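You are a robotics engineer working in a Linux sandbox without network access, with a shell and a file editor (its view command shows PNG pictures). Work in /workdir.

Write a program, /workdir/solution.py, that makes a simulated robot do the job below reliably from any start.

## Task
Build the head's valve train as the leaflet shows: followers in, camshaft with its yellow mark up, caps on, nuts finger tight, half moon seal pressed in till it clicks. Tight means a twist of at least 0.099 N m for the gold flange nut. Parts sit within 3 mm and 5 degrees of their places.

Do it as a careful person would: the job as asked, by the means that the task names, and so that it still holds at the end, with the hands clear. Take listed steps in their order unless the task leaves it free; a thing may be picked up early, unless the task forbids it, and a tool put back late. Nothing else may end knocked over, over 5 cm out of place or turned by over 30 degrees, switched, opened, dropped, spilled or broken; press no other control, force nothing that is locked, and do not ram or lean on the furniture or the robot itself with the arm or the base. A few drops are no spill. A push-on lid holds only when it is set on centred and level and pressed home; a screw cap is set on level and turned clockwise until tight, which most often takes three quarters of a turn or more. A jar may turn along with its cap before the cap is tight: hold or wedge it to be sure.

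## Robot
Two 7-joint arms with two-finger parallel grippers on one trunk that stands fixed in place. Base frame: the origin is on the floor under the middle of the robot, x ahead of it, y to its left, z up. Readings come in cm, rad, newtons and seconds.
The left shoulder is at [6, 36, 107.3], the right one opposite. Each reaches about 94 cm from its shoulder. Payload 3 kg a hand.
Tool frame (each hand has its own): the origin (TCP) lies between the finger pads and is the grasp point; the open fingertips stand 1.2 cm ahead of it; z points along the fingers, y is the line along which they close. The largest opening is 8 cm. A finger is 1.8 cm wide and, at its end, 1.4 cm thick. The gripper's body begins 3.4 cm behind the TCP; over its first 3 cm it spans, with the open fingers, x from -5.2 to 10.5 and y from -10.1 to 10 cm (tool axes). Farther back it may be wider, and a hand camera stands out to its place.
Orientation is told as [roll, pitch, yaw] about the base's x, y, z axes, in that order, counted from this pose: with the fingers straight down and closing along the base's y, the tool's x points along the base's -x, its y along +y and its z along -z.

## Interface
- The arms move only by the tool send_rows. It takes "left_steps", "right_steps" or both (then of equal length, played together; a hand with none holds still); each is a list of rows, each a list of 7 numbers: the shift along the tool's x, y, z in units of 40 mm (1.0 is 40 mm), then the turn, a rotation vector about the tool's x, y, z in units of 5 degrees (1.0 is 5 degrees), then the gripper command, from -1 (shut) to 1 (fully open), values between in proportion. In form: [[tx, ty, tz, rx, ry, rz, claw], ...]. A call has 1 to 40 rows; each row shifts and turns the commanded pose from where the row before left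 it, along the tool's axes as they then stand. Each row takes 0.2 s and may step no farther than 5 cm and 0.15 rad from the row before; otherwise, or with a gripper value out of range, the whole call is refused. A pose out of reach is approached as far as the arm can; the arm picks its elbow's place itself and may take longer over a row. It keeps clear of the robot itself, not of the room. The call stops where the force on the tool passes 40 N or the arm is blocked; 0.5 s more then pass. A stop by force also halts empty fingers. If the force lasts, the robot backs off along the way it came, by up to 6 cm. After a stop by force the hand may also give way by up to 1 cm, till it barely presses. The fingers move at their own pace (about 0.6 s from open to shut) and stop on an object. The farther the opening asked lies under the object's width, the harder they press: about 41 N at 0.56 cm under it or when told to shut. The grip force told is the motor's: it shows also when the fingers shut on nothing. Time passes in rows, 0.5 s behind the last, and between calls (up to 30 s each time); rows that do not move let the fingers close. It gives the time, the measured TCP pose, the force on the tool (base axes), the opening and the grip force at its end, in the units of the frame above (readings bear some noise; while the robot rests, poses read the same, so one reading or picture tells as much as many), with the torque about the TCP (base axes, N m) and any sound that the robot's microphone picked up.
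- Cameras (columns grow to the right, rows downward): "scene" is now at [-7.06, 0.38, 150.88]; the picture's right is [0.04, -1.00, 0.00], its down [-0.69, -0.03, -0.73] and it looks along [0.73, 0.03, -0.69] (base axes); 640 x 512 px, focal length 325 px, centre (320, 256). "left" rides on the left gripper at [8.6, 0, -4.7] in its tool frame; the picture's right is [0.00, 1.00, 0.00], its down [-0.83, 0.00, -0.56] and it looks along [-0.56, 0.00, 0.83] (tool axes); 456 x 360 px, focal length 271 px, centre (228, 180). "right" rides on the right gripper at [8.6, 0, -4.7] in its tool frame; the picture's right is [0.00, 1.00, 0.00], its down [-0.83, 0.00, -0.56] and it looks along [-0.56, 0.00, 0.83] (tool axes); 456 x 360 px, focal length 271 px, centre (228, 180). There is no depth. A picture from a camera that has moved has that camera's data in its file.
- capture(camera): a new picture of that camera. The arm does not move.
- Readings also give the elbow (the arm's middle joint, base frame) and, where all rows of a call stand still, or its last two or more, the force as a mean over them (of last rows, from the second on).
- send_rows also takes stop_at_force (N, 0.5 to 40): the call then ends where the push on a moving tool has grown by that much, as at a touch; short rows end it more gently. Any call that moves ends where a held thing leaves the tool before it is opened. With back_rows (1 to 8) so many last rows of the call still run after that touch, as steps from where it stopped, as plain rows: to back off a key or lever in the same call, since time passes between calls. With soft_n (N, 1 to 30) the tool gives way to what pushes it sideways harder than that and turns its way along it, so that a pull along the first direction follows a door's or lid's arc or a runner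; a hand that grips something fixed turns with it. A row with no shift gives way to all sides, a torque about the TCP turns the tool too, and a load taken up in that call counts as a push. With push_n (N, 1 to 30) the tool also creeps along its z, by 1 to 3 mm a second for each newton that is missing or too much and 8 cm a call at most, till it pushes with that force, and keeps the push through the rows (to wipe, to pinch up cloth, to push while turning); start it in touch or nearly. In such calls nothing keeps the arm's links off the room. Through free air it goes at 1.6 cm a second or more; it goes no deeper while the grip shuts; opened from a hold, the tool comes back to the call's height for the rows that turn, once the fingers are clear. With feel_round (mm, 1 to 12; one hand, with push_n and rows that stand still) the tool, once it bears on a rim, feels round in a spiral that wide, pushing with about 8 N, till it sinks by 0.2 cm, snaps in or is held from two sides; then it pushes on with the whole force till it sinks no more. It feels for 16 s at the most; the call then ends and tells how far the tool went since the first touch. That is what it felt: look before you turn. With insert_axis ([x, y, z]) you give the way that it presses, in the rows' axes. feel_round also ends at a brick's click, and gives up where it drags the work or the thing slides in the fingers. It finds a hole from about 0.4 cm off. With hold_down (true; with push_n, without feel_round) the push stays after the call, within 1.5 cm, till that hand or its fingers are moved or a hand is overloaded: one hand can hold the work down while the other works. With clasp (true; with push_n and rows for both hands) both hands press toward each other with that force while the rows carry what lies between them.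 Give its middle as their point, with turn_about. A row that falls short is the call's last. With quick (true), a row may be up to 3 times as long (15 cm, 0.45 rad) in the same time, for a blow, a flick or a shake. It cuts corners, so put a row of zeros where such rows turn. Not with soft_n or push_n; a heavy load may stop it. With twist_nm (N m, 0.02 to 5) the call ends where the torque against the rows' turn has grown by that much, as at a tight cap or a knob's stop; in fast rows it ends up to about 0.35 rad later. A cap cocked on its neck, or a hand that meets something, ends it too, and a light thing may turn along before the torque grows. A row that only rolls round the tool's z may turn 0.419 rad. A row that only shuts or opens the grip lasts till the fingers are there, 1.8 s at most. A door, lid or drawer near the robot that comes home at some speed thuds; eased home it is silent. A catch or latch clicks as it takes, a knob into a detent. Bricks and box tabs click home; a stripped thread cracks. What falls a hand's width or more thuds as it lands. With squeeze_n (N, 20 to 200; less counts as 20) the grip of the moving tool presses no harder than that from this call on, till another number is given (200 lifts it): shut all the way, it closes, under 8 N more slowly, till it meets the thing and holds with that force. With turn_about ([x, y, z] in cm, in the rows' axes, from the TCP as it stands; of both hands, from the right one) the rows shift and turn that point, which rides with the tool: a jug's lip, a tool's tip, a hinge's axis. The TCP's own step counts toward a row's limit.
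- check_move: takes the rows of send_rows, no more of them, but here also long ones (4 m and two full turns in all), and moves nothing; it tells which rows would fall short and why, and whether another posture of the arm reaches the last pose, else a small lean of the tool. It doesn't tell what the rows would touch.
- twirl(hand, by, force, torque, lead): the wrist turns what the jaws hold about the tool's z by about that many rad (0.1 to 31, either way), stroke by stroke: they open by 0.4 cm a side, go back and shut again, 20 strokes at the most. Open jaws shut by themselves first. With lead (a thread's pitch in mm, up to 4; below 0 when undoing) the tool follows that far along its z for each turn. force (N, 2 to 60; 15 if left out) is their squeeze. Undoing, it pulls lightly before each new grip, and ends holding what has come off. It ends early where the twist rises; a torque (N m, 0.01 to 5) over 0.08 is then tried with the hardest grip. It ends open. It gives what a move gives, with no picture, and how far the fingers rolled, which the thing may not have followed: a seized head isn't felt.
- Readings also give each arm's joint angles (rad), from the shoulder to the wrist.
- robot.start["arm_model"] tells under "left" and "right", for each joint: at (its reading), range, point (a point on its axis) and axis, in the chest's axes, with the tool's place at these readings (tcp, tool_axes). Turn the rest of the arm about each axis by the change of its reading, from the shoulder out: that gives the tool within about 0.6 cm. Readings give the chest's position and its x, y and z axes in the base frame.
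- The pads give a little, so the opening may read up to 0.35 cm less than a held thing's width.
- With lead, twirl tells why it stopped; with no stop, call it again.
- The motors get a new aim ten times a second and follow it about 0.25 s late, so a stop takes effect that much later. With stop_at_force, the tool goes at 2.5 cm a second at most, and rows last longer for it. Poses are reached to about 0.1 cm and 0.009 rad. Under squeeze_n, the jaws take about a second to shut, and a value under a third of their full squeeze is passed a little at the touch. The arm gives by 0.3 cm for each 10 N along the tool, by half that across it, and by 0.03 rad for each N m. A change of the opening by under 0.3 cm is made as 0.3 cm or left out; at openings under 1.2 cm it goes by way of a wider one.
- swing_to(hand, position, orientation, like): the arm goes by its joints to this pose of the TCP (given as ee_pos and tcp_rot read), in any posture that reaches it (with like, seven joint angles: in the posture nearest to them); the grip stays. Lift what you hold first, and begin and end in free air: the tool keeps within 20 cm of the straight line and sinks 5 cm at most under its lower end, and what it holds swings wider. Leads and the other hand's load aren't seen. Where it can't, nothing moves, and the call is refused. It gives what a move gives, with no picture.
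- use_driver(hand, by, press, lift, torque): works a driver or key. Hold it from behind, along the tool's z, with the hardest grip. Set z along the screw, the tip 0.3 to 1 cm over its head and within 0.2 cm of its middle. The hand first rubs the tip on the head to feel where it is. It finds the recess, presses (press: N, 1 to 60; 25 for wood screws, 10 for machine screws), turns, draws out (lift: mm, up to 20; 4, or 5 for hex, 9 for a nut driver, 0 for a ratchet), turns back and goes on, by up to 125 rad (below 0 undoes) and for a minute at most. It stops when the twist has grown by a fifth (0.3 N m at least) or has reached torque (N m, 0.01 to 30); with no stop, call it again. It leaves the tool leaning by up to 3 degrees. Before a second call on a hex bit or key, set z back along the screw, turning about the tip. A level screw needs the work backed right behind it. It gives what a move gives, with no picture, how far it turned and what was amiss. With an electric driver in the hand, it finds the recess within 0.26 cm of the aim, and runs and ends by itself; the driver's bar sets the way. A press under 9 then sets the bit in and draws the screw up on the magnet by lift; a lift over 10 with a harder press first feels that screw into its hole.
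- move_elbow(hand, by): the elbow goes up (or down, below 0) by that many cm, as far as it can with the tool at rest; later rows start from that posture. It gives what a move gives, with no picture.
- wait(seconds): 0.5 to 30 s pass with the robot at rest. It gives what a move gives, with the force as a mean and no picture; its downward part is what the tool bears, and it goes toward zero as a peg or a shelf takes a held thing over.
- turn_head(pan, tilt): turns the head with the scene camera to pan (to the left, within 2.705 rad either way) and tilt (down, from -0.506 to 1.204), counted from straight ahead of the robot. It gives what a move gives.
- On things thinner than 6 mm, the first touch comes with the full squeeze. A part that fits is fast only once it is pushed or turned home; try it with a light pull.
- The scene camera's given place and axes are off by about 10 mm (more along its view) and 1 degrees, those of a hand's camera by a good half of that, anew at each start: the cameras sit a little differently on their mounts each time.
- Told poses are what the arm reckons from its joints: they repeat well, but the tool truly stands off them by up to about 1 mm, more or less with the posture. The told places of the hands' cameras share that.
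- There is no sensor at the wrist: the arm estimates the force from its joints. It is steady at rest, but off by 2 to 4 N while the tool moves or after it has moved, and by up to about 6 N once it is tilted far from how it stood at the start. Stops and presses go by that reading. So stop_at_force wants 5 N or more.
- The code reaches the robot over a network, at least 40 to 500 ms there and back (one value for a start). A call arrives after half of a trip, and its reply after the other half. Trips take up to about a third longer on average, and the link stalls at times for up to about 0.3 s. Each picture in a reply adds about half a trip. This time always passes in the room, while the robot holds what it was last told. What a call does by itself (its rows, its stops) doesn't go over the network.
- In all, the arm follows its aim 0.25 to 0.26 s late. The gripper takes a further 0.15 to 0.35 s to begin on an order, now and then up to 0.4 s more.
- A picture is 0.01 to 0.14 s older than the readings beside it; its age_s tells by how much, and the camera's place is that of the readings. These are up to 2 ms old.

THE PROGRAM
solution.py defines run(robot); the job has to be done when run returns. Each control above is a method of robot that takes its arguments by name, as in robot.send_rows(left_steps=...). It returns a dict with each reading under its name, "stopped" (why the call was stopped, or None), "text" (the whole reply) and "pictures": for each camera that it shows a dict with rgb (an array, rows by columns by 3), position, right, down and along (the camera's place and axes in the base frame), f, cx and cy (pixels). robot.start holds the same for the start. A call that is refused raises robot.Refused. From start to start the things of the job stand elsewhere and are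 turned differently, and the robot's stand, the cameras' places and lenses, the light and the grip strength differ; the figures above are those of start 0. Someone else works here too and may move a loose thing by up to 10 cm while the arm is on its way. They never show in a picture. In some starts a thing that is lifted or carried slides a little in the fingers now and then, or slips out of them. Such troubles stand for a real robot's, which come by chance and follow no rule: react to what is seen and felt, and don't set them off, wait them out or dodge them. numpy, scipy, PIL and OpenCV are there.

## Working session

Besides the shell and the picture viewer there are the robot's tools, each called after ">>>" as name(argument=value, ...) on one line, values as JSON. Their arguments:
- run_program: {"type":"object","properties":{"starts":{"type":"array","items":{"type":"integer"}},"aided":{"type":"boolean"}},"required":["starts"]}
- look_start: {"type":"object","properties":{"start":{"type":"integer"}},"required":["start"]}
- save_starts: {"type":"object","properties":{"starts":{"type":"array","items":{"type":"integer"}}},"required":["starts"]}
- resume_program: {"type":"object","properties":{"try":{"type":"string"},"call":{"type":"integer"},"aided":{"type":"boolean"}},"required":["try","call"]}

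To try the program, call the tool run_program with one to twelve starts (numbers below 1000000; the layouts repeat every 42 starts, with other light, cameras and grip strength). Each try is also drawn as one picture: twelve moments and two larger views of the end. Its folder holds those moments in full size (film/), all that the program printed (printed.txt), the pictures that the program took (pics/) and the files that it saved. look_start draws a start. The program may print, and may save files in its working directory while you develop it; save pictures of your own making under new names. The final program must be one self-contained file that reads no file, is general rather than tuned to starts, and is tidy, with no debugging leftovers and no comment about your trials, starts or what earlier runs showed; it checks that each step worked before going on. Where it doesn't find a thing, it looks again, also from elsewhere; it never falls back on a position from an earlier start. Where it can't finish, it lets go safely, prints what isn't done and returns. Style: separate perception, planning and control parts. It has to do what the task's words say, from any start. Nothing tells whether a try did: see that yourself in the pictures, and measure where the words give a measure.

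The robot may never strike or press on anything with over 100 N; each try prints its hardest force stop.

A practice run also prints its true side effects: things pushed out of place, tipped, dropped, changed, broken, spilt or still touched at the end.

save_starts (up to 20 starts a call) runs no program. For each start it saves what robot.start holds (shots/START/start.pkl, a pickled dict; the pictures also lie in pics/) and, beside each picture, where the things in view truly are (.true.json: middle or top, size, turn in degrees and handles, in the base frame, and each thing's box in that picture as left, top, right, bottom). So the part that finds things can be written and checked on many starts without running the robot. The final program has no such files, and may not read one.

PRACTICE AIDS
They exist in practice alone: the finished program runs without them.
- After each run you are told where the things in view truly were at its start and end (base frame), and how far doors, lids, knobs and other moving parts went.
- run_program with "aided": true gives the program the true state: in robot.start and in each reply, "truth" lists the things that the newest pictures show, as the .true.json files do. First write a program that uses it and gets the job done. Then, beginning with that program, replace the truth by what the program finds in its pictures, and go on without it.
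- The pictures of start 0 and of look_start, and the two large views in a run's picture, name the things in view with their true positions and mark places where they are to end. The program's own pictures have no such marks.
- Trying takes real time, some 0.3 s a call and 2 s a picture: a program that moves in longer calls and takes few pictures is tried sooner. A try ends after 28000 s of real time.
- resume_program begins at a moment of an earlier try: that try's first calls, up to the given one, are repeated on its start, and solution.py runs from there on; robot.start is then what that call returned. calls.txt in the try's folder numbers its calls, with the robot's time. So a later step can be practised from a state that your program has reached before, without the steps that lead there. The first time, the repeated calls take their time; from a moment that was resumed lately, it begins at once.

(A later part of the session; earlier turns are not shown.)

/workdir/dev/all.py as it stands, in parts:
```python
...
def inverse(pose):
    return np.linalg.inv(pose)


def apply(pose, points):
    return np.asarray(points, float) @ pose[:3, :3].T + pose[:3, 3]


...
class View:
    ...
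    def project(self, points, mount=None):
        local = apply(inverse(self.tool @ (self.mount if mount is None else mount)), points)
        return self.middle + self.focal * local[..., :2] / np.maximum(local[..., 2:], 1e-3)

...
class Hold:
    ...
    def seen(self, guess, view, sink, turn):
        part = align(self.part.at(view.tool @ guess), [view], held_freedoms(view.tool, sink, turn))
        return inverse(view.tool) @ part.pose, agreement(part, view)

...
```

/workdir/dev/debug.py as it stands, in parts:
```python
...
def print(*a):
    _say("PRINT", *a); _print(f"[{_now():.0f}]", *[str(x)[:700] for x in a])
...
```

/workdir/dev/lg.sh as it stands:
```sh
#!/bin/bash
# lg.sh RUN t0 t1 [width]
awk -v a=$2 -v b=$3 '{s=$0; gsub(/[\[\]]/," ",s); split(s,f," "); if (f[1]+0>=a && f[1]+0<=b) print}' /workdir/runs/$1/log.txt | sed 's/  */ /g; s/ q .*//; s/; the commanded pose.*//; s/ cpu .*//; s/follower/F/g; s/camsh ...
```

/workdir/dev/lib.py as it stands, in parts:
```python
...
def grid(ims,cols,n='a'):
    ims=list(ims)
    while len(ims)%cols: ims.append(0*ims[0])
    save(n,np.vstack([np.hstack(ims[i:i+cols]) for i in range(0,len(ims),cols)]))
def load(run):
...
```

```bash
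cd /workdir; dev/lg.sh 045_start115 2380 2700 170 | grep -v "likeness" | head -70
```

```text
[ 2382.6] #782 right 13 {} (2.3 -9.5 3.8 | -36.5 -9.7 0.2) gap 1.3 F [0.4, 6.3, -0.9] T [-0.21, -0.2, 0.12] | 
[ 2384.0] #783 right 2 {} (2.3 -9.6 3.8 | -36.6 -9.8 0.2) gap 2.1 F [-1.0, 1.9, -0.4] T [-0.08, -0.14, -0.01] | 
[ 2385.4] #784 right 4 {} (2.3 -9.6 6.7 | -36.6 -9.7 0.2) gap 2.1 F [-0.8, 2.3, -3.3] T [-0.26, -0.1, 0.03] | 
[ 2385.4] SNAP 17 call 784
[ 2385.4] > fit seal (0 15.2 0 | 0 0.0 0)
[ 2385.4] > search seal
[ 2385.4] > survey [5, -26, -11.450]
[ 2392.1] look 127 right (-0.3 -16.8 5.3 | 120.1 42.0 0.1) true nut head [-2.4 -9.6 2.47] tool [-7.3 -1.8 -2.79] yaw -106.0 tilt 0
[ 2392.1] < survey view127
[ 2392.1] < plan [seal(8.6 -27.4 -9.9 | -0.4 0 0.0), Leg[right take(8.6 -27.4 -9.3 | 179.6 19.0 0) leave(-18.9 -2.9 -8.9 | 0 19.0 0) last=False w=1.3 cost=4.67]]
[ 2392.1] > measure seal(8.6 -27.4 -9.9 | -0.4 0 0.0) Leg[right take(8.6 -27.4 -9.3 | 179.6 19.0 0) leave(-18.9 -2.9 -8.9 | 0 19.0 0) last=False w=1.3 cost=4.67]
[ 2398.3] look 128 right (5.0 -21.2 4.5 | 120.1 32.0 -0.1)
[ 2402.7] look 129 right (8.6 -27.5 -5.8 | 179.5 19.1 0.1) true seal head [ 8.4 -26.9 -10.43] tool [-1.6 -0.5 4.25] yaw -89.0 tilt 0
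[ 2402.7] < plan [seal(8.5 -26.9 -9.4 | 1.6 0 0.0), Leg[right take(8.5 -26.9 -8.8 | -178.4 18.0 -3.0) leave(-18.9 -2.9 -8.9 | 30.0 18.0 -3.0) last=False w=1.3 cost=6.04]]
[ 2402.7] > move seal(8.5 -26.9 -9.4 | 1.6 0 0.0) Leg[right take(8.5 -26.9 -8.8 | -178.4 18.0 -3.0) leave(-18.9 -2.9 -8.9 | 30.0 18.0 -3.0) last=False w=1.3 cost=6.04]
[ 2411.9] #793 right 5 {'stop_at_force': 9} (8.5 -26.9 -8.8 | -178.6 17.9 -2.9) gap 2.5 F [0.6, 1.1, -0.2] | 
[ 2413.7] #794 right 3 {'squeeze_n': 25} (8.5 -26.9 -8.9 | -178.6 17.9 -2.9) gap 1.2 F [0.5, 1.2, -0.3] | 
[ 2413.7] < grasp (-0.1 0 0.5 | -179.0 18.0 -176.8)
[ 2413.7] look 130 right (8.5 -26.9 -8.9 | -178.6 17.9 -2.9) true seal head [ 8.4 -26.8 -10.43] tool [-0.4 0 1.45] yaw -88.0 tilt 0
[ 2413.7] < seen [(-0.1 0 0.5 | -179.0 18.1 -176.8), 0.283]
[ 2415.5] > set_down hold(-0.1 0 0.5 | -179.0 18.0 -176.8) (-18.9 -2.9 -9.5 | 30.0 0 0.0)
[ 2425.0] look 131 right (-18.9 -2.9 -6.8 | 30.3 17.8 -2.9) true seal head [-19.0 -3.0 -8.33] tool [-0.4 0 1.45] yaw 121.0 tilt 0
[ 2425.0] < seen [(-0.1 0 0.5 | -179.0 17.6 -176.9), 0.461]
[ 2425.0] < seen [(-0.1 0 0.5 | -179.0 17.8 -176.8), 0.449]
[ 2425.0] < seen [(-0.1 0 0.5 | -179.0 17.4 -176.9), 0.460]
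[ 2429.4] #801 right 20 {'stop_at_force': 6} (-18.9 -2.9 -9.0 | 29.9 17.8 -2.9) gap 1.2 F [-1.3, 1.4, -0.9] | row 12 (right hand): TOUCH
[ 2432.2] < plan [seal(-18.9 -2.9 -9.5 | 29.9 -0.2 0.1), Leg[left take(-18.8 -3.0 -8.8 | -60.1 0.1 0.2) leave(0 15.0 1.3 | -90.0 0 0) last=True w=3.3 cost=0.10]]
[ 2432.2] > measure seal(-18.9 -2.9 -9.5 | 29.9 -0.2 0.1) Leg[left take(-18.8 -3.0 -8.8 | -60.1 0.1 0.2) leave(0 15.0 1.3 | -90.0 0 0) last=True w=3.3 cost=0.10]
[ 2447.8] look 132 left (-23.0 -10.3 -1.1 | -119.9 41.8 0)
[ 2451.8] look 133 left (-18.8 -3.1 -5.2 | -59.8 0.1 0.2) true seal head [-18.7 -3.0 -10.43] tool [0.0 0 5.22] yaw 120.0 tilt 0
[ 2451.8] < plan [seal(-18.9 -3.1 -9.5 | 30.5 -0.2 0.1), Leg[left take(-18.8 -3.2 -8.7 | -59.5 0.1 0.2) leave(0 15.0 1.3 | -90.0 0 0) last=True w=3.3 cost=0.10]]
[ 2451.8] > move seal(-18.9 -3.1 -9.5 | 30.5 -0.2 0.1) Leg[left take(-18.8 -3.2 -8.7 | -59.5 0.1 0.2) leave(0 15.0 1.3 | -90.0 0 0) last=True w=3.3 cost=0.10]
[ 2457.3] #811 left 5 {'stop_at_force': 9} (-18.8 -3.2 -8.8 | -59.3 0 0.3) gap 4.6 F [-0.8, 0.1, 2.3] | 
[ 2459.3] #812 left 3 {'squeeze_n': 25} (-18.8 -3.2 -8.7 | -59.3 0 0.3) gap 3.2 F [-0.8, 0.1, 2.2] | 
[ 2459.3] < grasp (0.1 0 0.7 | -90.0 0 180.0)
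[ 2459.3] look 134 left (-18.8 -3.2 -8.7 | -59.3 0 0.3) true seal head [-18.8 -3.0 -10.43] tool [0.2 0 1.64] yaw 120.0 tilt 1
[ 2459.3] < seen [(0.1 0 0.6 | -90.0 0 179.6), 0.492]
[ 2461.2] > insert hold(0.1 0 0.7 | -90.0 0 180.0) (0 15.2 0.6 | 180.0 0 0.0)
[ 2464.9] #815 left 28 {} (-11.2 2.4 7.0 | -70.9 -0.1 0.3) gap 0 F [-1.4, 0.8, 0.7] | row 14 (left hand): the held thing left the tool
[ 2464.9] PRINT the part left the fingers
[ 2464.9] > recover seal [-11.2 2.4 7.02] [[-18.9 -3.1 -10.36]]
[ 2464.9] > inspect seal [-18.9 -3.1 -10.36]
[ 2469.2] look 135 left (-22.5 -9.4 -5.1 | -119.8 42.1 0.2)
[ 2486.4] look 136 right (-18.8 4.2 -5.1 | 89.8 41.8 0)
[ 2488.6] look 137 right (-22.5 3.2 -5.1 | 120.2 42.0 0.2)
[ 2491.5] look 138 right (-21.1 -1.7 -1.7 | 150.1 5.1 -0.3)
[ 2507.8] look 139 left (-25.2 -6.8 -5.0 | -149.9 41.9 -0.2)
[ 2507.8] < inspect [0.339, seal(-21.4 -5.3 -11.4 | -45.5 0 90.0)]
[ 2543.3] look 140 right (-20.2 8.2 5.7 | 120.1 41.9 -0.1)
[ 2543.3] > inspect seal [-10.6 -5.2 -10.27]
[ 2565.3] look 141 left (-16.9 -8.9 -5.0 | -150.0 42.2 0.2) true seal head [ -9.7 -6.3 -11.23] tool [1.3 1.2 9.65] yaw -31.0 tilt 0
[ 2568.3] look 142 left (-12.9 -6.6 -1.6 | -149.8 5.1 0.2) true seal head [ -9.7 -6.3 -11.23] tool [2. 1.3 9.79] yaw -31.0 tilt 0
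[ 2571.6] look 143 left (-16.9 -8.9 -5.0 | -150.2 41.8 -0.3) true seal head [ -9.7 -6.3 -11.23] tool [1.5 1.4 9.6 ] yaw -31.0 tilt 0
[ 2574.8] look 144 left (-13.3 -5.2 -1.6 | 180.0 5.2 0.1) true seal head [ -9.7 -6.3 -11.23] tool [2.6 1.0 9.87] yaw -31.0 tilt 0
[ 2590.2] look 145 right (-14.6 2.0 -1.3 | 119.8 42.0 0)
[ 2590.2] < inspect [1.709, seal(-9.8 -6.4 -10.4 | 59.4 0 0.0)]
[ 2590.2] PRINT no way to bring the seal to its place
[ 2590.2] > recover seal [-14.6 2.0 -1.34] [[ -9.8 -6.4 -11.28]]
[ 2590.2] > inspect seal [ -9.8 -6.4 -11.28]
[ 2630.8] look 146 left (-16.1 -9.9 -6.2 | -150.2 41.9 -0.1) true seal head [ -9.7 -6.3 -11.23] tool [2.1 0 8.6 ] yaw -31.0 tilt 0
[ 2633.3] look 147 left (-14.0 -8.8 -3.8 | -149.9 20.2 0.2) true seal head [ -9.7 -6.3 -11.23] tool [ 2.1 0 8.67] yaw -31.0 tilt 0
[ 2636.7] look 148 left (-10.9 -7.0 0.9 | -150.1 5.0 0) true cap head [ 0.1 -9.4 1.07] tool [8.4 7.5 0.64] yaw -90.0 tilt 0
[ 2641.0] look 149 left (-16.2 -10.1 -6.1 | -150.1 42.1 -0.1) true seal head [ -9.7 -6.3 -11.23] tool [ 2.1 0 8.8 ] yaw -31.0 tilt 0
[ 2646.1] look 150 left (-11.0 -5.7 0.9 | 150.1 4.8 0) true cap head [ 0.1 -9.4 1.07] tool [11.4 -2.4 0.88] yaw -90.0 tilt 0
[ 2646.1] < inspect [1.308, seal(-9.8 -6.4 -10.3 | 59.6 0 0.0)]
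[ 2646.1] PRINT no way to bring the seal to its place
[ 2646.1] > recover seal [-11.0 -5.7 0.98] [[ -9.8 -6.4 -11.2 ]]
[ 2646.1] > inspect seal [ -9.8 -6.4 -11.2 ]
[ 2675.7] look 151 left (-16.2 -10.1 -6.0 | -150.1 42.1 -0.1) true seal head [ -9.7 -6.3 -11.23] tool [2.1 0. 8.85] yaw -31.0 tilt 0
[ 2677.8] look 152 left (-14.0 -8.8 -3.7 | -149.9 19.9 0.2) true seal head [ -9.7 -6.3 -11.23] tool [2.1 0 8.77] yaw -31.0 tilt 0
```

```bash
cd /workdir; dev/lg.sh 045_start122 1820 2100 170 | grep -v "likeness" | head -60
```

```text
[ 1820.5] #629 left 25 {} (2.3 9.6 3.7 | 4.7 -10.0 0) gap 1.3 F [-4.5, 1.5, -1.0] T [0.03, -0.18, -0.06] | 
[ 1823.7] #630 left 13 {} (2.4 9.6 3.7 | -85.0 -10.1 0.4) gap 1.3 F [2.2, 1.3, 1.3] T [0.06, -0.11, 0.07] | 
[ 1825.2] #631 left 2 {} (2.3 9.5 3.7 | -85.1 -10.1 0.4) gap 2.2 F [0.1, -1.6, -0.3] T [0.06, -0.05, -0.06] | 
[ 1826.6] #632 left 4 {} (2.3 9.5 6.6 | -85.1 -10.1 0.4) gap 2.2 F [-0.4, -0.9, -0.2] T [0.06, -0.24, -0.11] | 
[ 1826.6] SNAP 15 call 632
[ 1826.6] > fit nut (-2.4 -9.6 2.0 | 0 0.0 0)
[ 1826.6] < plan [nut(-12.3 -24.7 -10.8 | 57.0 0 0.0), Leg[right take(-12.3 -24.7 -9.3 | 57.0 0 0) leave(-2.4 -9.6 4.2 | 60.0 0 0) last=True w=1.3 cost=0.01]]
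[ 1826.6] > measure nut(-12.3 -24.7 -10.8 | 57.0 0 0.0) Leg[right take(-12.3 -24.7 -9.3 | 57.0 0 0) leave(-2.4 -9.6 4.2 | 60.0 0 0) last=True w=1.3 cost=0.01]
[ 1839.3] look 104 right (-6.9 -27.8 -3.8 | -29.9 32.1 0.1) true nut head [-12.1 -24.6 -10.77] tool [1.5 0.1 9.1 ] yaw -95.0 tilt 0
[ 1844.4] look 105 right (-12.4 -24.7 -5.8 | 57.2 0.4 0.1) true nut head [-12.1 -24.6 -10.77] tool [-0.2 -0.1 4.96] yaw -95.0 tilt 0
[ 1844.4] < plan [nut(-12.1 -24.6 -11.1 | 115.2 0 0.0), Leg[right take(-12.1 -24.6 -9.6 | 55.2 0 0) leave(-2.4 -9.6 4.2 | 60.0 0 0) last=True w=1.3 cost=0.01]]
[ 1844.4] > move nut(-12.1 -24.6 -11.1 | 115.2 0 0.0) Leg[right take(-12.1 -24.6 -9.6 | 55.2 0 0) leave(-2.4 -9.6 4.2 | 60.0 0 0) last=True w=1.3 cost=0.01]
[ 1849.6] #640 right 5 {'stop_at_force': 9} (-12.1 -24.6 -9.6 | 55.3 -0.1 -0.2) gap 2.5 F [-0.4, -2.2, 2.3] | 
[ 1851.2] #641 right 3 {'squeeze_n': 60} (-12.1 -24.6 -9.6 | 55.3 0.2 0.2) gap 1.2 F [-0.6, -1.4, 0.6] | 
[ 1851.2] < grasp (0 0.0 1.5 | 180.0 0 180.0)
[ 1851.2] look 106 right (-12.1 -24.6 -9.6 | 55.3 0.2 0.2) true nut head [-12.0 -24.6 -10.67] tool [0 0 0.99] yaw -95.0 tilt 0
[ 1851.2] < seen [(0 0 1.4 | 180.0 0.5 180.0), 0.503]
[ 1853.1] > insert hold(0 0.0 1.5 | 180.0 0 180.0) (-2.4 -9.6 2.7 | 60.0 0 0.0)
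[ 1856.7] #644 right 23 {} (-4.7 -14.1 6.1 | 58.5 0.1 -0.1) gap 0 F [-0.5, -1.4, 1.7] | row 15 (right hand): the held thing left the tool
[ 1856.7] PRINT the part left the fingers
[ 1856.7] > recover nut [ -4.7 -14.1 6.18] [[-12.1 -24.6 -10.64]]
[ 1856.7] > inspect nut [-12.1 -24.6 -10.64]
[ 1862.8] look 107 right (-8.4 -30.9 -5.3 | -59.9 42.0 -0.1) true nut head [-17.1 -28.7 -10.77] tool [ 1.0 -6.4 8.19] yaw -95.0 tilt 0
[ 1870.7] look 108 right (-16.3 -17.3 -1.5 | 120.0 41.8 0)
[ 1878.9] look 109 right (-12.1 -32.0 -5.5 | -90.0 42.0 0.1) true nut head [-17.1 -28.7 -10.77] tool [-1.1 -5.0 6.09] yaw -95.0 tilt 0
[ 1881.4] look 110 right (-12.1 -27.4 -2.1 | -89.9 5.0 0.2) true nut head [-17.1 -28.7 -10.77] tool [-2.1 -5.0 8.48] yaw -95.0 tilt 0
[ 1887.1] look 111 right (-9.7 -23.3 -2.0 | 29.9 4.9 0)
[ 1887.1] < inspect [0, None]
[ 1903.6] look 112 left (-8.0 -11.7 9.4 | -149.9 42.1 -0.4) true cap head [ 0 -9.5 1.04] tool [ 0.3 2.2 11.62] yaw -90.0 tilt 0
[ 1903.6] > inspect nut [-12.0 -12.9 -11.06]
[ 1908.8] look 113 left (-18.3 -16.6 -5.8 | -149.8 41.9 0.4)
[ 1911.9] look 114 left (-14.4 -14.2 -2.4 | -150.1 5.0 0)
[ 1915.2] look 115 left (-18.4 -16.6 -5.8 | -150.0 41.9 -0.1)
[ 1919.1] look 116 left (-14.4 -11.5 -2.4 | 150.1 5.3 0)
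[ 1934.8] look 117 right (-16.3 -5.7 -2.1 | 120.2 42.1 0.1)
[ 1934.8] < inspect [0.152, nut(-14.6 -9.9 -10.1 | 6.8 0 180.0)]
[ 1934.8] > inspect nut [ -2.5 -13.7 -1.52]
[ 1942.0] look 118 right (-6.8 -6.4 7.4 | 120.2 42.1 0.1) true cap head [ 0 -9.6 1.03] tool [ 0.2 -4.3 8.85] yaw -90.0 tilt 0
[ 1950.2] look 119 right (-2.5 -21.0 3.7 | -90.1 42.1 -0.2) true F head [ 0 -12.3 -3.07] tool [ 1.9 2.5 10.9 ] yaw -101.0 tilt 0
[ 1951.9] look 120 right (-2.5 -21.0 3.6 | -90.1 42.1 -0.2) true F head [ 0 -12.3 -3.07] tool [ 2.0 2.5 10.84] yaw -101.0 tilt 0
[ 1955.1] look 121 right (-2.5 -16.5 7.0 | -90.1 5.1 0.3) true cap head [ 0 -9.6 1.03] tool [6.3 2.5 6.6 ] yaw -90.0 tilt 0
[ 1963.4] look 122 right (-5.2 -13.7 7.0 | -179.9 5.0 0.1) true cap head [ 0 -9.6 1.03] tool [ 4.7 -4.1 6.48] yaw -90.0 tilt 0
[ 1963.4] < inspect [0, None]
[ 1963.4] > inspect nut [-12.2 -3.2 -10.14]
[ 1983.6] look 123 left (-15.8 -9.7 -4.9 | -120.0 42.0 -0.3)
[ 2000.6] look 124 right (-16.4 4.0 -1.1 | 120.3 42.1 0.3)
[ 2003.9] look 125 right (-14.9 -3.3 -1.6 | -180.0 5.1 -0.3)
[ 2019.8] look 126 left (-18.4 -6.9 -4.9 | -149.9 41.8 0.1)
[ 2022.7] look 127 left (-14.5 -4.7 -1.5 | -150.1 5.3 0.2)
[ 2022.7] < inspect [0, None]
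[ 2028.2] look 128 left (-14.5 -25.9 5.2 | 179.6 41.8 -0.3)
[ 2028.2] > inspect nut [-13.6 -17.2 -11.04]
[ 2031.3] look 129 left (-20.0 -20.9 -5.9 | -149.8 41.9 0) true nut head [-17.2 -28.7 -10.76] tool [-4.3 8.1 2.58] yaw -95.0 tilt 0
[ 2048.4] look 130 right (-9.9 -23.6 -5.8 | -59.9 42.0 0.3) true nut head [-17.1 -28.7 -10.77] tool [-3.9 -8.8 3.1 ] yaw -95.0 tilt 0
[ 2056.8] look 131 right (-17.7 -10.0 -2.0 | 120.1 41.9 0.3)
[ 2060.3] look 132 right (-16.2 -17.3 -2.4 | -179.9 5.1 0.1)
[ 2063.8] look 133 right (-17.8 -9.9 -2.0 | 120.1 42.1 0.1)
[ 2063.8] < inspect [0, None]
[ 2063.8] > inspect nut [-13.9 -18.8 -11.07]
[ 2068.1] look 134 right (-18.1 -11.5 -2.0 | 120.1 42.1 0.1)
```

```bash
cd /workdir; cat > /tmp/a.py <<'E'
exec(open('dev/lib.py').read())
L=load('045_start122'); seen={}
for i,r in enumerate(L['views']):
    if i<107: continue
    for t in r['truth'] or []:
        if 'nut' in t['name']:
            c=apply(inverse(r['origin']),t['centre']); seen.setdefault(tuple(c.round(0)),[]).append((i,t.get('tilt')))
for k,v in seen.items(): print(k,len(v),v[:6])
E
python - < /tmp/a.py; grep -n "inspect" runs/045_start122/log.txt | sed 's/  */ /g; s/ cpu.*//' | awk 'NR>2' | paste - - | cut -c1-170 | sed 's/[0-9]*:\[ *[0-9.]*\] //g' | head -40; sed -n '644p' runs/045_start122/calls.txt
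```

```text
(np.float64(-2.0), np.float64(10.0), np.float64(3.0)) 67 [(107, 0), (108, 0), (109, 0), (110, 0), (111, 0), (112, 0)]
(np.float64(2.0), np.float64(0.0), np.float64(3.0)) 41 [(107, 0), (108, 0), (109, 0), (110, 0), (111, 0), (112, 0)]
(np.float64(-17.0), np.float64(-29.0), np.float64(-11.0)) 45 [(107, 0), (108, 0), (109, 0), (110, 0), (111, 0), (112, 0)]
(np.float64(2.0), np.float64(10.0), np.float64(3.0)) 58 [(107, 0), (108, 0), (109, 0), (110, 0), (111, 0), (144, 0)]
(np.float64(-4.0), np.float64(-15.0), np.float64(-11.0)) 77 [(107, 90), (108, 90), (111, 90), (112, 90), (113, 90), (114, 90)]
(np.float64(-2.0), np.float64(0.0), np.float64(3.0)) 51 [(107, 0), (108, 0), (109, 0), (110, 0), (111, 0), (112, 0)]
(np.float64(-2.0), np.float64(-10.0), np.float64(5.0)) 1 [(212, 0)]
(np.float64(-2.0), np.float64(-10.0), np.float64(3.0)) 29 [(224, 0), (225, 0), (226, 0), (227, 0), (228, 0), (229, 0)]
> inspect cap [ -8.76 -26.24 -10.27]	< inspect [1.489, cap(-8.71 -26.24 -11.27 | 73.2 0.0 0.0)]
> inspect nut [-12.14 -24.68 -10.64]	< inspect [0, None]
> inspect nut [-12.09 -12.95 -11.06]	< inspect [0.152, nut(-14.65 -9.90 -10.18 | 6.8 0.0 180.0)]
> inspect nut [ -2.54 -13.74 -1.52]	< inspect [0, None]
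> inspect nut [-12.21 -3.29 -10.14]	< inspect [0, None]
> inspect nut [-13.63 -17.28 -11.04]	< inspect [0, None]
> inspect nut [-13.93 -18.88 -11.07]	< inspect [0, None]
> inspect nut [-11.74 -6.45 -10.19]	< inspect [0.040, nut(-14.88 -7.42 -10.39 | 26.2 0.0 180.0)]
> inspect nut [-2.43 4.75 -1.52]	< inspect [0, None]
> inspect nut [-12.27 5.74 -10.14]	< inspect [0.146, nut(-14.00 8.81 -10.62 | -136.4 0.0 90.0)]
> inspect nut [-2.45 -3.79 -1.53]	< inspect [0.000, nut(-1.76 -1.00 -0.78 | -135.3 0.0 90.0)]
> inspect nut [-16.24 6.76 -10.14]	< inspect [0.073, nut(-14.52 9.58 -11.60 | 31.1 0.0 0.0)]
> inspect nut [-16.44 -13.14 -11.01]	< inspect [0.157, nut(-15.38 -9.21 -10.25 | -0.8 0.0 180.0)]
> inspect nut [-16.21 -3.22 -10.21]	< inspect [0.000, nut(-15.57 -7.03 -9.65 | 20.0 0.0 180.0)]
> inspect nut [ -1.85 -24.71 -11. ]	< inspect [0, None]
> inspect nut [-18.49 -6.68 -11.03]	< inspect [0.000, nut(-15.24 -7.22 -9.86 | 65.4 0.0 180.0)]
> inspect nut [-13.21 18.1 -11.02]	< inspect [0, None]
> inspect nut [-16.28 1.24 -10.13]	< inspect [0, None]
> inspect nut [ -7.09 18.15 -11.06]	< inspect [0.000, nut(-9.67 19.69 -10.82 | -65.3 0.0 90.0)]
> inspect nut [-2.61 10.99 -1.53]	< inspect [0.270, nut(-1.75 10.11 0.12 | 57.0 0.0 180.0)]
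> inspect nut [-2.65 -3.61 -1.5 ]	< inspect [0, None]
> inspect nut [-2.49 4.83 -1.52]	< inspect [0, None]
> inspect nut [-12.3 5.9 -10.18]	< inspect [0.083, nut(-14.48 8.97 -9.29 | 57.7 0.0 180.0)]
> inspect nut [ -2.59 -13.77 -1.53]	< inspect [0, None]
> inspect nut [-2.51 -5.38 -1.55]	< inspect [0, None]
> inspect nut [-12.59 -13.24 -11.05]	< inspect [0.115, nut(-14.79 -9.92 -10.07 | 9.6 0.0 180.0)]
> inspect nut [-3. 11.26 -1.52]	< inspect [0.274, nut(-1.70 10.09 0.18 | -1.1 0.0 180.0)]
> inspect nut [ -7.04 18.02 -11.05]	< inspect [0, None]
> inspect nut [-16.26 6.7 -10.16]	< inspect [0.088, nut(-14.20 8.81 -10.77 | -147.1 0.0 90.0)]
> inspect nut [-16.5 -13.2 -11.04]	< inspect [0.180, nut(-15.31 -9.37 -10.33 | 37.1 -24.3 -164.7)]
> inspect nut [-16.28 0.85 -10.2 ]	< inspect [0, None]
> inspect nut [-13.25 18.18 -11.02]	< inspect [0, None]
> inspect nut [-7.25 12.89 -4.6 ]	< inspect [0, None]
> inspect nut [-13.2 -17.11 -11.06]	< inspect [0, None]
> inspect nut [-11.88 -6.51 -10.16]	< inspect [0.045, nut(-14.77 -7.35 -11.08 | 28.9 0.0 0.0)]
> inspect nut [-14.05 -18.82 -11.08]	< inspect [0, None]
> inspect nut [-16.26 -51.48 -11.02]	< inspect [0, None]
> inspect nut [ -0.24 34.85 -11. ]	< inspect [0, None]
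> inspect nut [ -1.77 -24.78 -11.01]	< inspect [0, None]
> inspect nut [ 12.91 -17.43 -6.14]	< inspect [0, None]
644 1856.7 s send_rows
```

View /workdir/runs/045_start122/film.png

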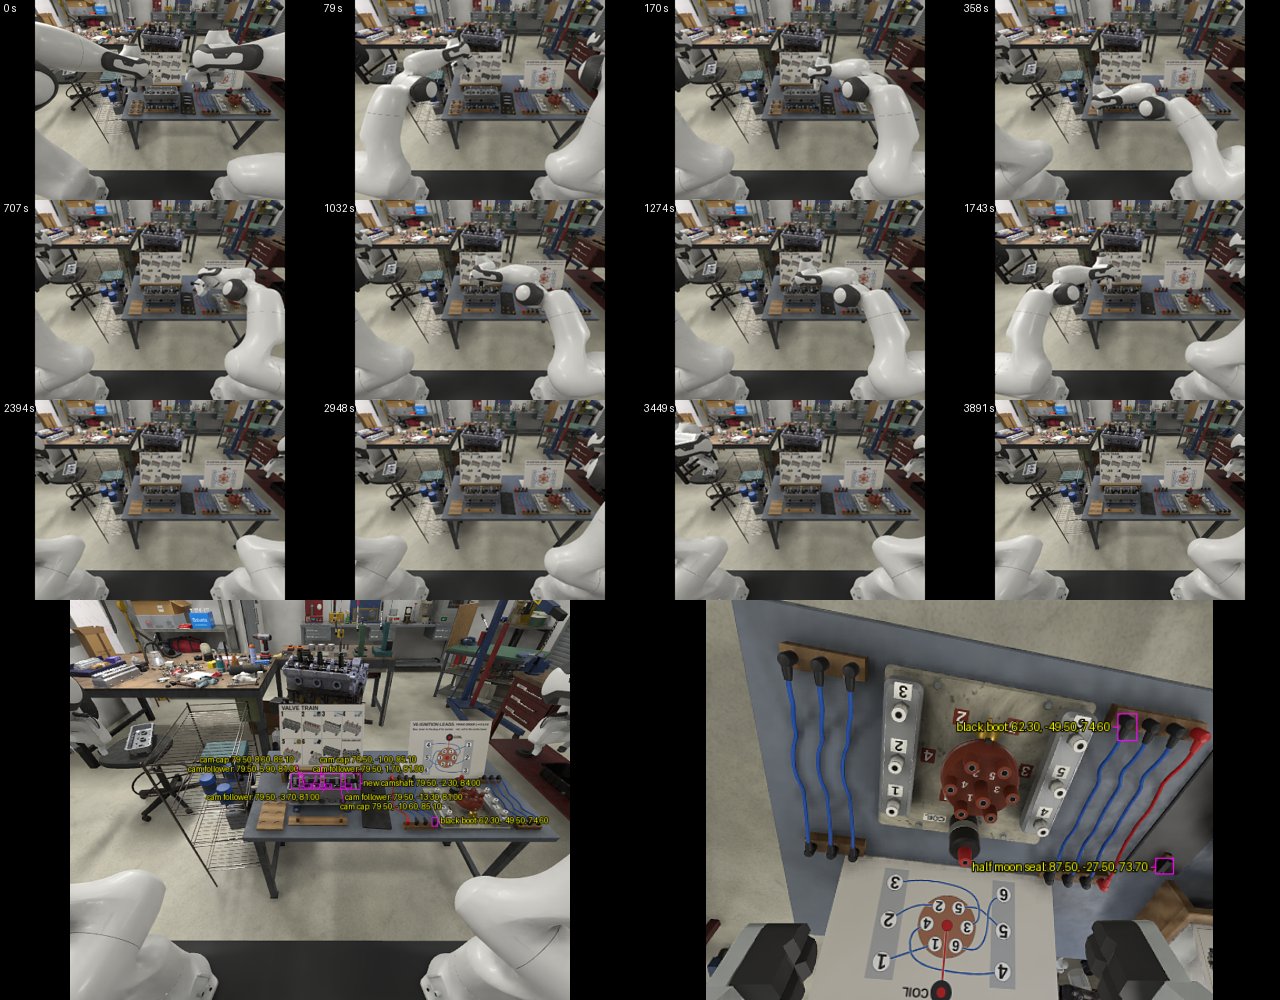

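```bash
cd /workdir; cat > /tmp/a.py <<'E'
exec(open('dev/lib.py').read())
L=load('045_start122'); V=L['V']; ims=[]
r=L['views'][107]; c=[apply(inverse(r['origin']),t['centre']) for t in r['truth'] if 'nut' in t['name']]; c=min(c,key=lambda c:np.linalg.norm(c-[-4,-15,-11])); print(c)
for i in (107,111,113,119,129,130):
    v=V[i]; im=(255*(v.rgb/255)**.7).astype(np.uint8).copy(); u=v.project(c); cv2.circle(im,(int(u[0]),int(u[1])),22,(255,0,0),1); cv2.putText(im,str(i),(3,14),0,.5,(0,255,0),1); ims.append(im); V.c.clear()
grid(ims,3)
E
python - < /tmp/a.py
```

```text
[ -4.066 -14.695 -11.368]
```

View /workdir/view/a.png

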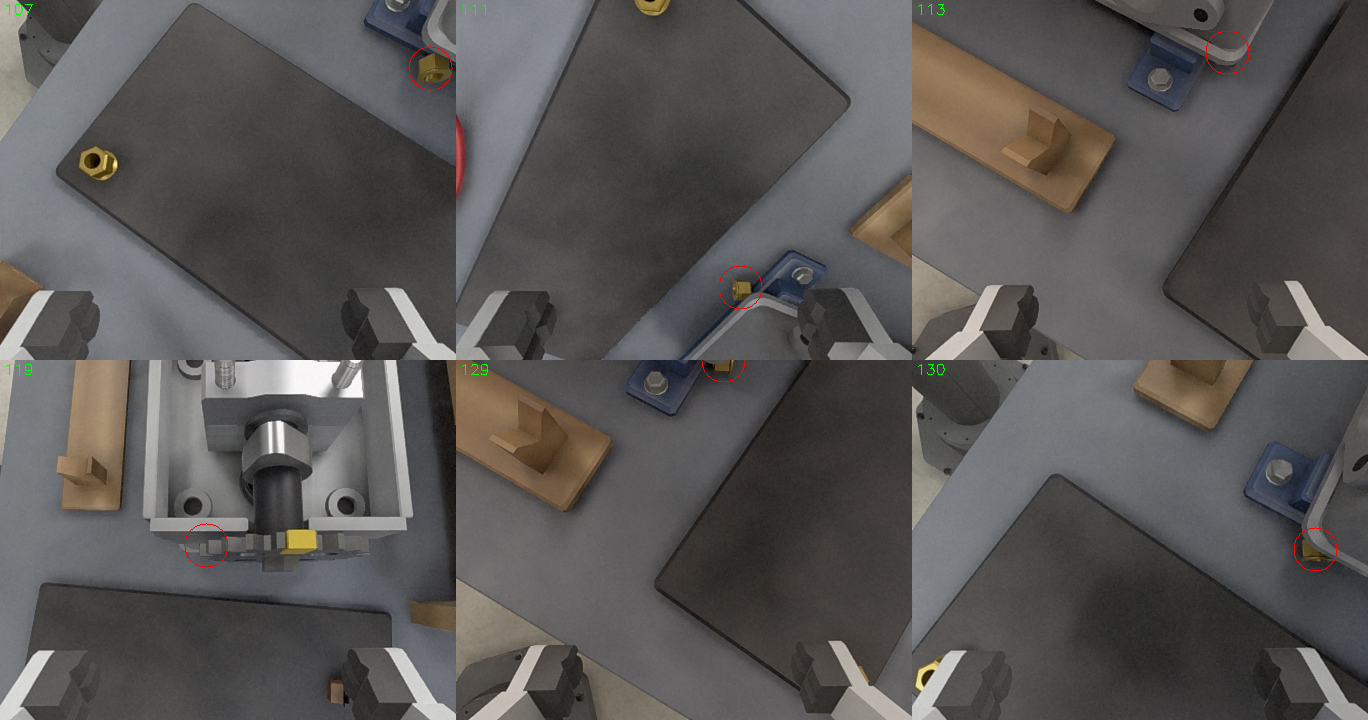

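```bash
cd /workdir; cat dev/natural.py; python dev/natural.py '03[3459]' 2>&1 | cut -c1-170 | tail -70; python dev/natural.py '04[35]' 2>&1 | cut -c1-170 | tail -40
```

```text
import re,glob,sys
for d in sorted(glob.glob('runs/'+sys.argv[1]+'_*')):
    try: T=open(d+'/log.txt').read().split('\n')
    except OSError: continue
    mv=None
    for i,l in enumerate(T):
        m=re.search(r'> move (\w+)\((\S+) (\S+) (\S+)',l)
        if m: mv=m
        if mv and ('left the tool' in l or 'not in the fingers' in l):
            p=re.search(r'\((\S+) (\S+) (\S+) \|',l); t=float(l[1:8])
            res=None
            for k in T[i:]:
                r=re.search(r'< inspect \[(\S+), \w+\((\S+) (\S+) (\S+) \| (\S+) (\S+) (\S+)\)',k)
                if r and float(r[1])>.8: res=r
                if '< plan' in k or '> measure_cam' in k or 'stopped:' in k: break
            f=lambda m,a,b:' '.join('%5.1f'%float(m[j]) for j in range(a,b)) if m else '-'
            print(d[5:].ljust(13),'%5.0f'%t,mv[1][:4].ljust(4),'from',f(mv,2,4),'at',f(p,1,4),'->',f(res,2,5),'|',f(res,6,8), '%4.0fs'%(float(k[1:8])-t) if k[1:8].strip() else '')
035_start15    1140 seal from -12.1 -15.7 at -12.1 -15.7  -8.0 -> -12.1 -15.5 -10.6 |  -2.4 172.7 1095s
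039_start100    337 foll from   0.5  20.7 at   0.4  20.7   2.3 ->   0.6  20.6 -11.0 |   0.0   0.0   37s
039_start100    788 foll from  -6.7  25.4 at  -2.9  18.9   5.6 ->  -4.6  22.1 -10.6 |   0.0   0.0   45s
039_start102    349 foll from -16.5  21.7 at -16.6  21.7  -6.8 -> -16.5  21.7 -11.0 |   0.0   0.0   28s
039_start102   1567 nut  from -14.0 -20.6 at  -5.9  -9.3   6.5 -> - | -  817s
039_start85     503 foll from -10.8  28.5 at  -6.5  22.1   7.2 ->  -9.7  26.0 -10.5 |   0.0   0.0   47s
039_start85     654 foll from  -4.8  28.1 at  -4.8  28.0   5.2 ->  -6.9  28.6  -9.1 |   0.0  90.0   27s
039_start85     954 cap  from  -5.1 -26.5 at  -5.1 -26.6  -1.4 ->  -5.1 -26.5 -11.2 |   0.0   0.0   23s
039_start88     350 foll from  -6.8  22.6 at  -6.9  22.6  -7.2 ->  -6.9  22.6 -11.1 |   0.0   0.0   50s
039_start88     700 foll from  -1.5  29.3 at  -1.5  29.3  -7.1 ->  -1.4  29.4 -11.0 |   0.0   0.0   24s
039_start93     499 foll from  -0.5  21.0 at  -6.5  21.9  -6.4 ->  -5.4  21.6 -10.6 | -15.5  -4.0  154s
039_start93    2616 seal from -19.1 -15.7 at -14.0 -10.4   7.0 -> -16.4 -12.7 -10.4 |   0.1  -0.4   36s
039_start96     155 foll from -17.5  22.0 at -17.5  22.1   5.7 -> -17.5  22.1 -11.1 |   0.0   0.0   29s
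039_start96     247 foll from -17.5  22.1 at -13.6  17.2   6.9 -> -15.8  20.0 -10.7 |   0.0   0.0   30s
039_start96     761 cams from -15.1   2.0 at -14.7  -2.8  -0.2 -> -14.1   2.5  -8.1 |   3.6   2.0   31s
043_start106    708 cap  from   1.1 -26.8 at   1.1 -26.9   1.7 ->   0.9 -26.9 -11.3 |   0.0   0.0   21s
043_start106    857 cap  from   0.8 -26.9 at   0.8 -26.9   7.1 ->   0.8 -26.9 -11.3 |   0.0   0.0   21s
043_start106   1955 nut  from -12.7 -31.1 at - -> -12.7 -31.0 -11.3 |   0.0   0.0   20s
043_start107    819 cap  from   2.5 -25.0 at   2.5 -25.0  -7.0 ->   2.5 -25.1 -11.2 |   0.0   0.0   27s
043_start108    912 cap  from -11.3 -25.9 at -11.3 -25.9  -1.7 -> -10.4 -26.0 -10.3 |   0.0  90.0   53s
043_start110    543 foll from  -7.1  21.1 at  -7.1  21.1  -1.4 ->  -7.1  21.1 -11.0 |   0.0   0.0   28s
043_start110   1597 nut  from -16.0 -18.4 at  -6.7  -2.6   6.3 ->  -9.2  -3.8 -10.9 |   0.0 180.0  976s
043_start111    626 cams from -16.3   2.1 at -16.0  -2.6   2.0 -> - | -   10s
043_start112    266 foll from  -5.2  26.4 at -10.9  20.0  -3.7 -> -10.9  19.9 -11.1 |   0.0   0.0   87s
043_start112   1105 nut  from -16.9 -26.7 at -17.0 -26.7   2.0 -> -15.7 -28.4 -10.1 |   0.0 180.0   22s
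043_start114    770 cap  from  -6.0 -24.4 at  -6.0 -24.3   7.1 ->  -6.1 -24.4 -11.2 |   0.0   0.0   49s
045_start115    430 foll from  -8.6  27.4 at  -8.6  27.4  -0.9 ->  -8.4  27.6 -10.9 |   0.0   0.0   50s
045_start115    610 foll from  -2.6  26.5 at  -2.6  26.6  -1.7 ->  -2.6  26.6 -11.0 |   0.0   0.0   26s
045_start115   2465 seal from -18.9  -3.1 at -11.2   2.4   7.0 ->  10.1 -28.3 -10.7 |   0.0   0.0  888s
045_start118   2098 seal from   6.8 -26.5 at -18.4   1.3  -4.2 -> -15.9  -2.6 -10.7 |   0.0  90.0   95s
045_start122   1857 nut  from -12.1 -24.7 at  -4.7 -14.1   6.2 -> - | -  781s
045_start125   1921 nut  from -18.9 -25.2 at -18.9 -25.2   6.2 -> -19.0 -25.1 -11.3 |   0.0   0.0   20s
```

```bash
cd /workdir; dev/lg.sh 045_start115 2700 4330 200 | grep -e "< inspect \[[1-9]" -e "< inspect \[0\.[89]" -e "> move" -e PRINT -e "stop_at_force" -e squeeze | cut -c1-185 | sed 's/follower/F/; s/last=False//' | head -64
```

```text
[ 2735.1] < inspect [1.328, seal(-9.9 -6.4 -10.3 | 59.5 0 0.0)]
[ 2735.1] PRINT no way to bring the seal to its place
[ 2778.3] < inspect [1.338, seal(-9.8 -6.4 -10.3 | 59.4 0 0.0)]
[ 2778.3] PRINT no way to bring the seal to its place
[ 2821.6] < inspect [1.306, seal(-9.8 -6.4 -10.4 | 59.3 0 0.0)]
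[ 2821.6] PRINT no way to bring the seal to its place
[ 3353.0] < inspect [1.094, seal(10.1 -28.3 -10.7 | 1.5 0 0.0)]
[ 3383.1] > move seal(10.4 -28.3 -10.9 | 1.1 0 0.0) Leg[right take(10.3 -28.3 -10.4 | 171.1 25.0 0) leave(-16.9 -3.0 -9.0 | 0 25.0 0)  w=1.3 cost=7.17]
[ 3391.8] #1015 right 5 {'stop_at_force': 9} (10.3 -28.2 -8.9 | 171.1 25.1 -0.3) gap 3.2 F [0.9, 1.3, 0.6] | row 3 (right hand): TOUCH
[ 3394.4] PRINT something is in the way at the seal
[ 3411.1] < inspect [1.383, seal(9.9 -28.3 -10.4 | 1.7 -6.0 3.3)]
[ 3444.8] PRINT the seal is not where it was
[ 3469.3] < inspect [1.252, seal(10.1 -28.3 -10.6 | 1.5 8.2 1.8)]
[ 3504.1] > move seal(10.2 -28.3 -9.9 | 0.5 8.2 1.8) Leg[right take(10.3 -28.3 -9.3 | -0.4 -18.8 1.9) leave(-18.9 -2.9 -8.9 | 90.0 -27.0 0)  w=1.3 cost=9.03]
[ 3512.5] #1048 right 5 {'stop_at_force': 9} (10.3 -28.4 -9.0 | -0.5 -19.0 2.0) gap 2.5 F [-2.3, 0.2, 4.2] | 
[ 3514.3] #1049 right 3 {'squeeze_n': 25} (10.3 -28.2 -8.9 | -0.1 -18.6 2.0) gap 0 F [-1.8, 3.8, 5.0] | 
[ 3517.7] PRINT the fingers did not get the seal properly
[ 3540.6] < inspect [1.127, seal(9.9 -29.2 -11.4 | -36.1 0 90.0)]
[ 3540.6] > move seal(9.9 -29.2 -11.4 | -36.1 0 90.0) Leg[right take(10.0 -28.9 -10.2 | 23.9 -20.0 0) leave(-16.5 -3.2 -8.9 | 0 25.0 0)  w=3.3 cost=19.16]
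[ 3575.7] #1064 right 5 {'stop_at_force': 9} (10.1 -28.9 -9.4 | 23.8 -20.4 0.3) gap 4.5 F [-0.3, 0.4, 0.9] | row 5 (right hand): TOUCH
[ 3578.2] #1065 right 3 {'squeeze_n': 25} (10.1 -28.9 -9.2 | 24.0 -20.5 -0.1) gap 0 F [-0.6, 1.3, 3.6] | 
[ 3581.5] PRINT the fingers did not get the seal properly
[ 3600.2] < inspect [1.202, seal(10.3 -28.8 -9.8 | -0.1 0 0.0)]
[ 3632.2] PRINT no way to bring the seal to its place
[ 3645.6] < inspect [1.359, seal(10.3 -28.8 -10.4 | 0.4 -6.6 3.1)]
[ 3678.2] PRINT no way to bring the seal to its place
[ 3693.1] < inspect [1.338, seal(10.3 -28.8 -10.3 | 0 -5.8 2.0)]
[ 3725.1] > move seal(10.4 -28.8 -10.8 | -0.4 -5.8 2.0) Leg[right take(10.3 -28.8 -10.2 | -166.5 24.1 -3.5) leave(-16.6 2.9 -8.9 | 134.0 18.0 -3.0)  w=1.3 cost=12.77]
[ 3732.7] #1112 right 5 {'stop_at_force': 9} (10.4 -28.9 -9.2 | -166.6 24.1 -3.6) gap 2.6 F [0.6, 1.2, 0.9] | row 4 (right hand): TOUCH
[ 3735.3] PRINT something is in the way at the seal
[ 3751.8] < inspect [1.191, seal(10.3 -28.8 -10.0 | 0.4 0 0.0)]
[ 3784.9] > move seal(10.5 -28.9 -9.5 | -0.7 -7.9 7.5) Leg[right take(10.4 -29.0 -9.0 | -2.2 -18.8 7.9) leave(-18.5 3.0 -9.0 | -30.0 -11.0 0)  w=1.3 cost=15.32]
[ 3791.8] #1131 right 5 {'stop_at_force': 9} (10.5 -29.0 -8.9 | -2.1 -18.9 8.0) gap 2.5 F [0.7, 1.4, 2.2] | 
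[ 3793.9] #1132 right 3 {'squeeze_n': 25} (10.5 -29.0 -8.9 | -2.1 -18.9 8.0) gap 0 F [0.7, 1.2, 2.2] | 
[ 3796.7] PRINT the fingers did not get the seal properly
[ 3818.4] < inspect [1.038, seal(10.2 -29.7 -11.4 | -45.3 0 90.0)]
[ 3818.4] > move seal(10.2 -29.7 -11.4 | -45.3 0 90.0) Leg[right take(9.9 -29.7 -10.1 | 24.7 -25.0 0) leave(-17.3 -2.0 -8.8 | 120.0 50.0 0)  w=3.3 cost=29.02]
[ 3854.1] #1147 right 5 {'stop_at_force': 9} (10.0 -29.8 -9.6 | 24.7 -25.0 0.1) gap 4.6 F [0.7, 0.6, 1.1] | row 5 (right hand): TOUCH
[ 3856.3] #1148 right 3 {'squeeze_n': 25} (10.0 -29.8 -9.6 | 24.7 -25.3 0.2) gap 0 F [0.9, 1.6, 1.7] | 
[ 3859.3] PRINT the fingers did not get the seal properly
[ 3879.3] < inspect [1.369, seal(10.5 -29.1 -10.3 | -0.2 -6.8 2.0)]
[ 3914.1] > move seal(10.6 -29.1 -10.6 | -0.2 -6.8 2.0) Leg[right take(10.5 -29.2 -10.0 | 178.4 38.7 -2.6) leave(-18.9 -2.9 -8.8 | 0 32.0 0)  w=1.3 cost=31.81]
[ 3923.0] #1167 right 5 {'stop_at_force': 9} (10.5 -29.2 -8.9 | 178.5 38.7 -2.6) gap 2.6 F [1.8, -0.3, 1.6] | row 4 (right hand): TOUCH
[ 3925.6] PRINT something is in the way at the seal
[ 3943.6] < inspect [1.384, seal(10.6 -29.1 -10.3 | -0.2 -6.2 2.1)]
[ 3977.6] > move seal(10.9 -29.1 -10.7 | 0.1 -6.2 2.1) Leg[right take(10.8 -29.1 -10.0 | 178.6 38.2 -2.7) leave(-18.9 -2.9 -8.8 | 0 32.0 0)  w=1.3 cost=41.36]
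[ 3986.4] #1186 right 5 {'stop_at_force': 9} (10.9 -29.1 -8.9 | 178.2 38.3 -2.9) gap 2.5 F [-1.3, 0.4, 2.0] | row 4 (right hand): TOUCH
[ 3989.0] PRINT something is in the way at the seal
[ 4003.1] < inspect [1.155, seal(10.5 -30.1 -11.5 | -40.2 0 90.0)]
[ 4003.1] > move seal(10.5 -30.1 -11.5 | -40.2 0 90.0) Leg[right take(10.2 -30.0 -10.2 | -160.2 20.0 0) leave(6.3 -31.2 -9.6 | 180.0 5.0 0)  w=3.3 cost=35.17]
[ 4036.1] #1201 right 5 {'stop_at_force': 9} (10.2 -30.0 -9.6 | -159.9 20.1 -0.1) gap 4.6 F [0.9, 2.2, 0.6] | row 5 (right hand): TOUCH
[ 4038.5] #1202 right 3 {'squeeze_n': 25} (10.3 -30.0 -9.5 | -159.6 20.3 -0.2) gap 0 F [0.0, 2.6, 2.6] | 
[ 4041.6] PRINT the fingers did not get the seal properly
[ 4058.3] < inspect [1.324, seal(11.1 -29.9 -9.9 | -1.4 0 0.0)]
[ 4092.7] PRINT no way to bring the seal to its place
[ 4108.3] < inspect [1.179, seal(11.1 -29.9 -10.3 | -1.2 0 0.0)]
[ 4143.9] > move seal(11.3 -30.0 -9.7 | -0.9 -13.3 6.9) Leg[right take(11.4 -30.0 -9.4 | 20.7 -25.0 0) leave(7.1 -30.9 -10.1 | 30.0 -10.0 0)  w=1.3 cost=28.23]
[ 4151.9] #1235 right 5 {'stop_at_force': 9} (11.4 -30.0 -9.2 | 20.8 -25.1 0) gap 3.7 F [-3.0, 0.8, 5.7] | 
[ 4153.9] #1236 right 3 {'squeeze_n': 25} (11.4 -29.9 -9.1 | 20.8 -25.1 0.1) gap 0 F [-3.1, 3.0, 7.1] | 
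[ 4157.3] PRINT the fingers did not get the seal properly
[ 4178.1] < inspect [1.121, seal(11.5 -30.5 -10.4 | -3.0 0 0.0)]
[ 4214.5] PRINT no way to bring the seal to its place
[ 4238.2] < inspect [1.200, seal(11.4 -31.4 -11.6 | -42.4 0 90.0)]
[ 4238.2] > move seal(11.4 -31.4 -11.6 | -42.4 0 90.0) Leg[right take(11.5 -31.2 -10.4 | -172.4 40.0 0) leave(-18.9 2.5 -8.7 | 90.0 -10.0 0)  w=3.3 cost=26.23]
```

```bash
cd /workdir; cat > /tmp/a.py <<'E'
exec(open('dev/lib.py').read())
L=load('045_start115'); V=L['V']; ims=[]; last=None
for i,r in enumerate(L['views']):
    for t in r['truth'] or []:
        if 'seal' in t['name'] and i>140:
            c=apply(inverse(r['origin']),t['centre']); k=(*c.round(1),t['yaw'],t['tilt'])
            if last is None or np.abs(np.subtract(k,last)).max()>.45: print(i,int(r['time']),np.array(k)); last=k
for i in (141,142,145,146,148,150):
    v=V[i]; im=(255*(v.rgb/255)**.7).astype(np.uint8).copy(); cv2.putText(im,str(i),(3,14),0,.5,(0,255,0),1); ims.append(im); V.c.clear()
grid(ims,3)
E
python - < /tmp/a.py
```

```text
141 2565 [ -9.8  -6.4 -11.2 -31.    0. ]
```

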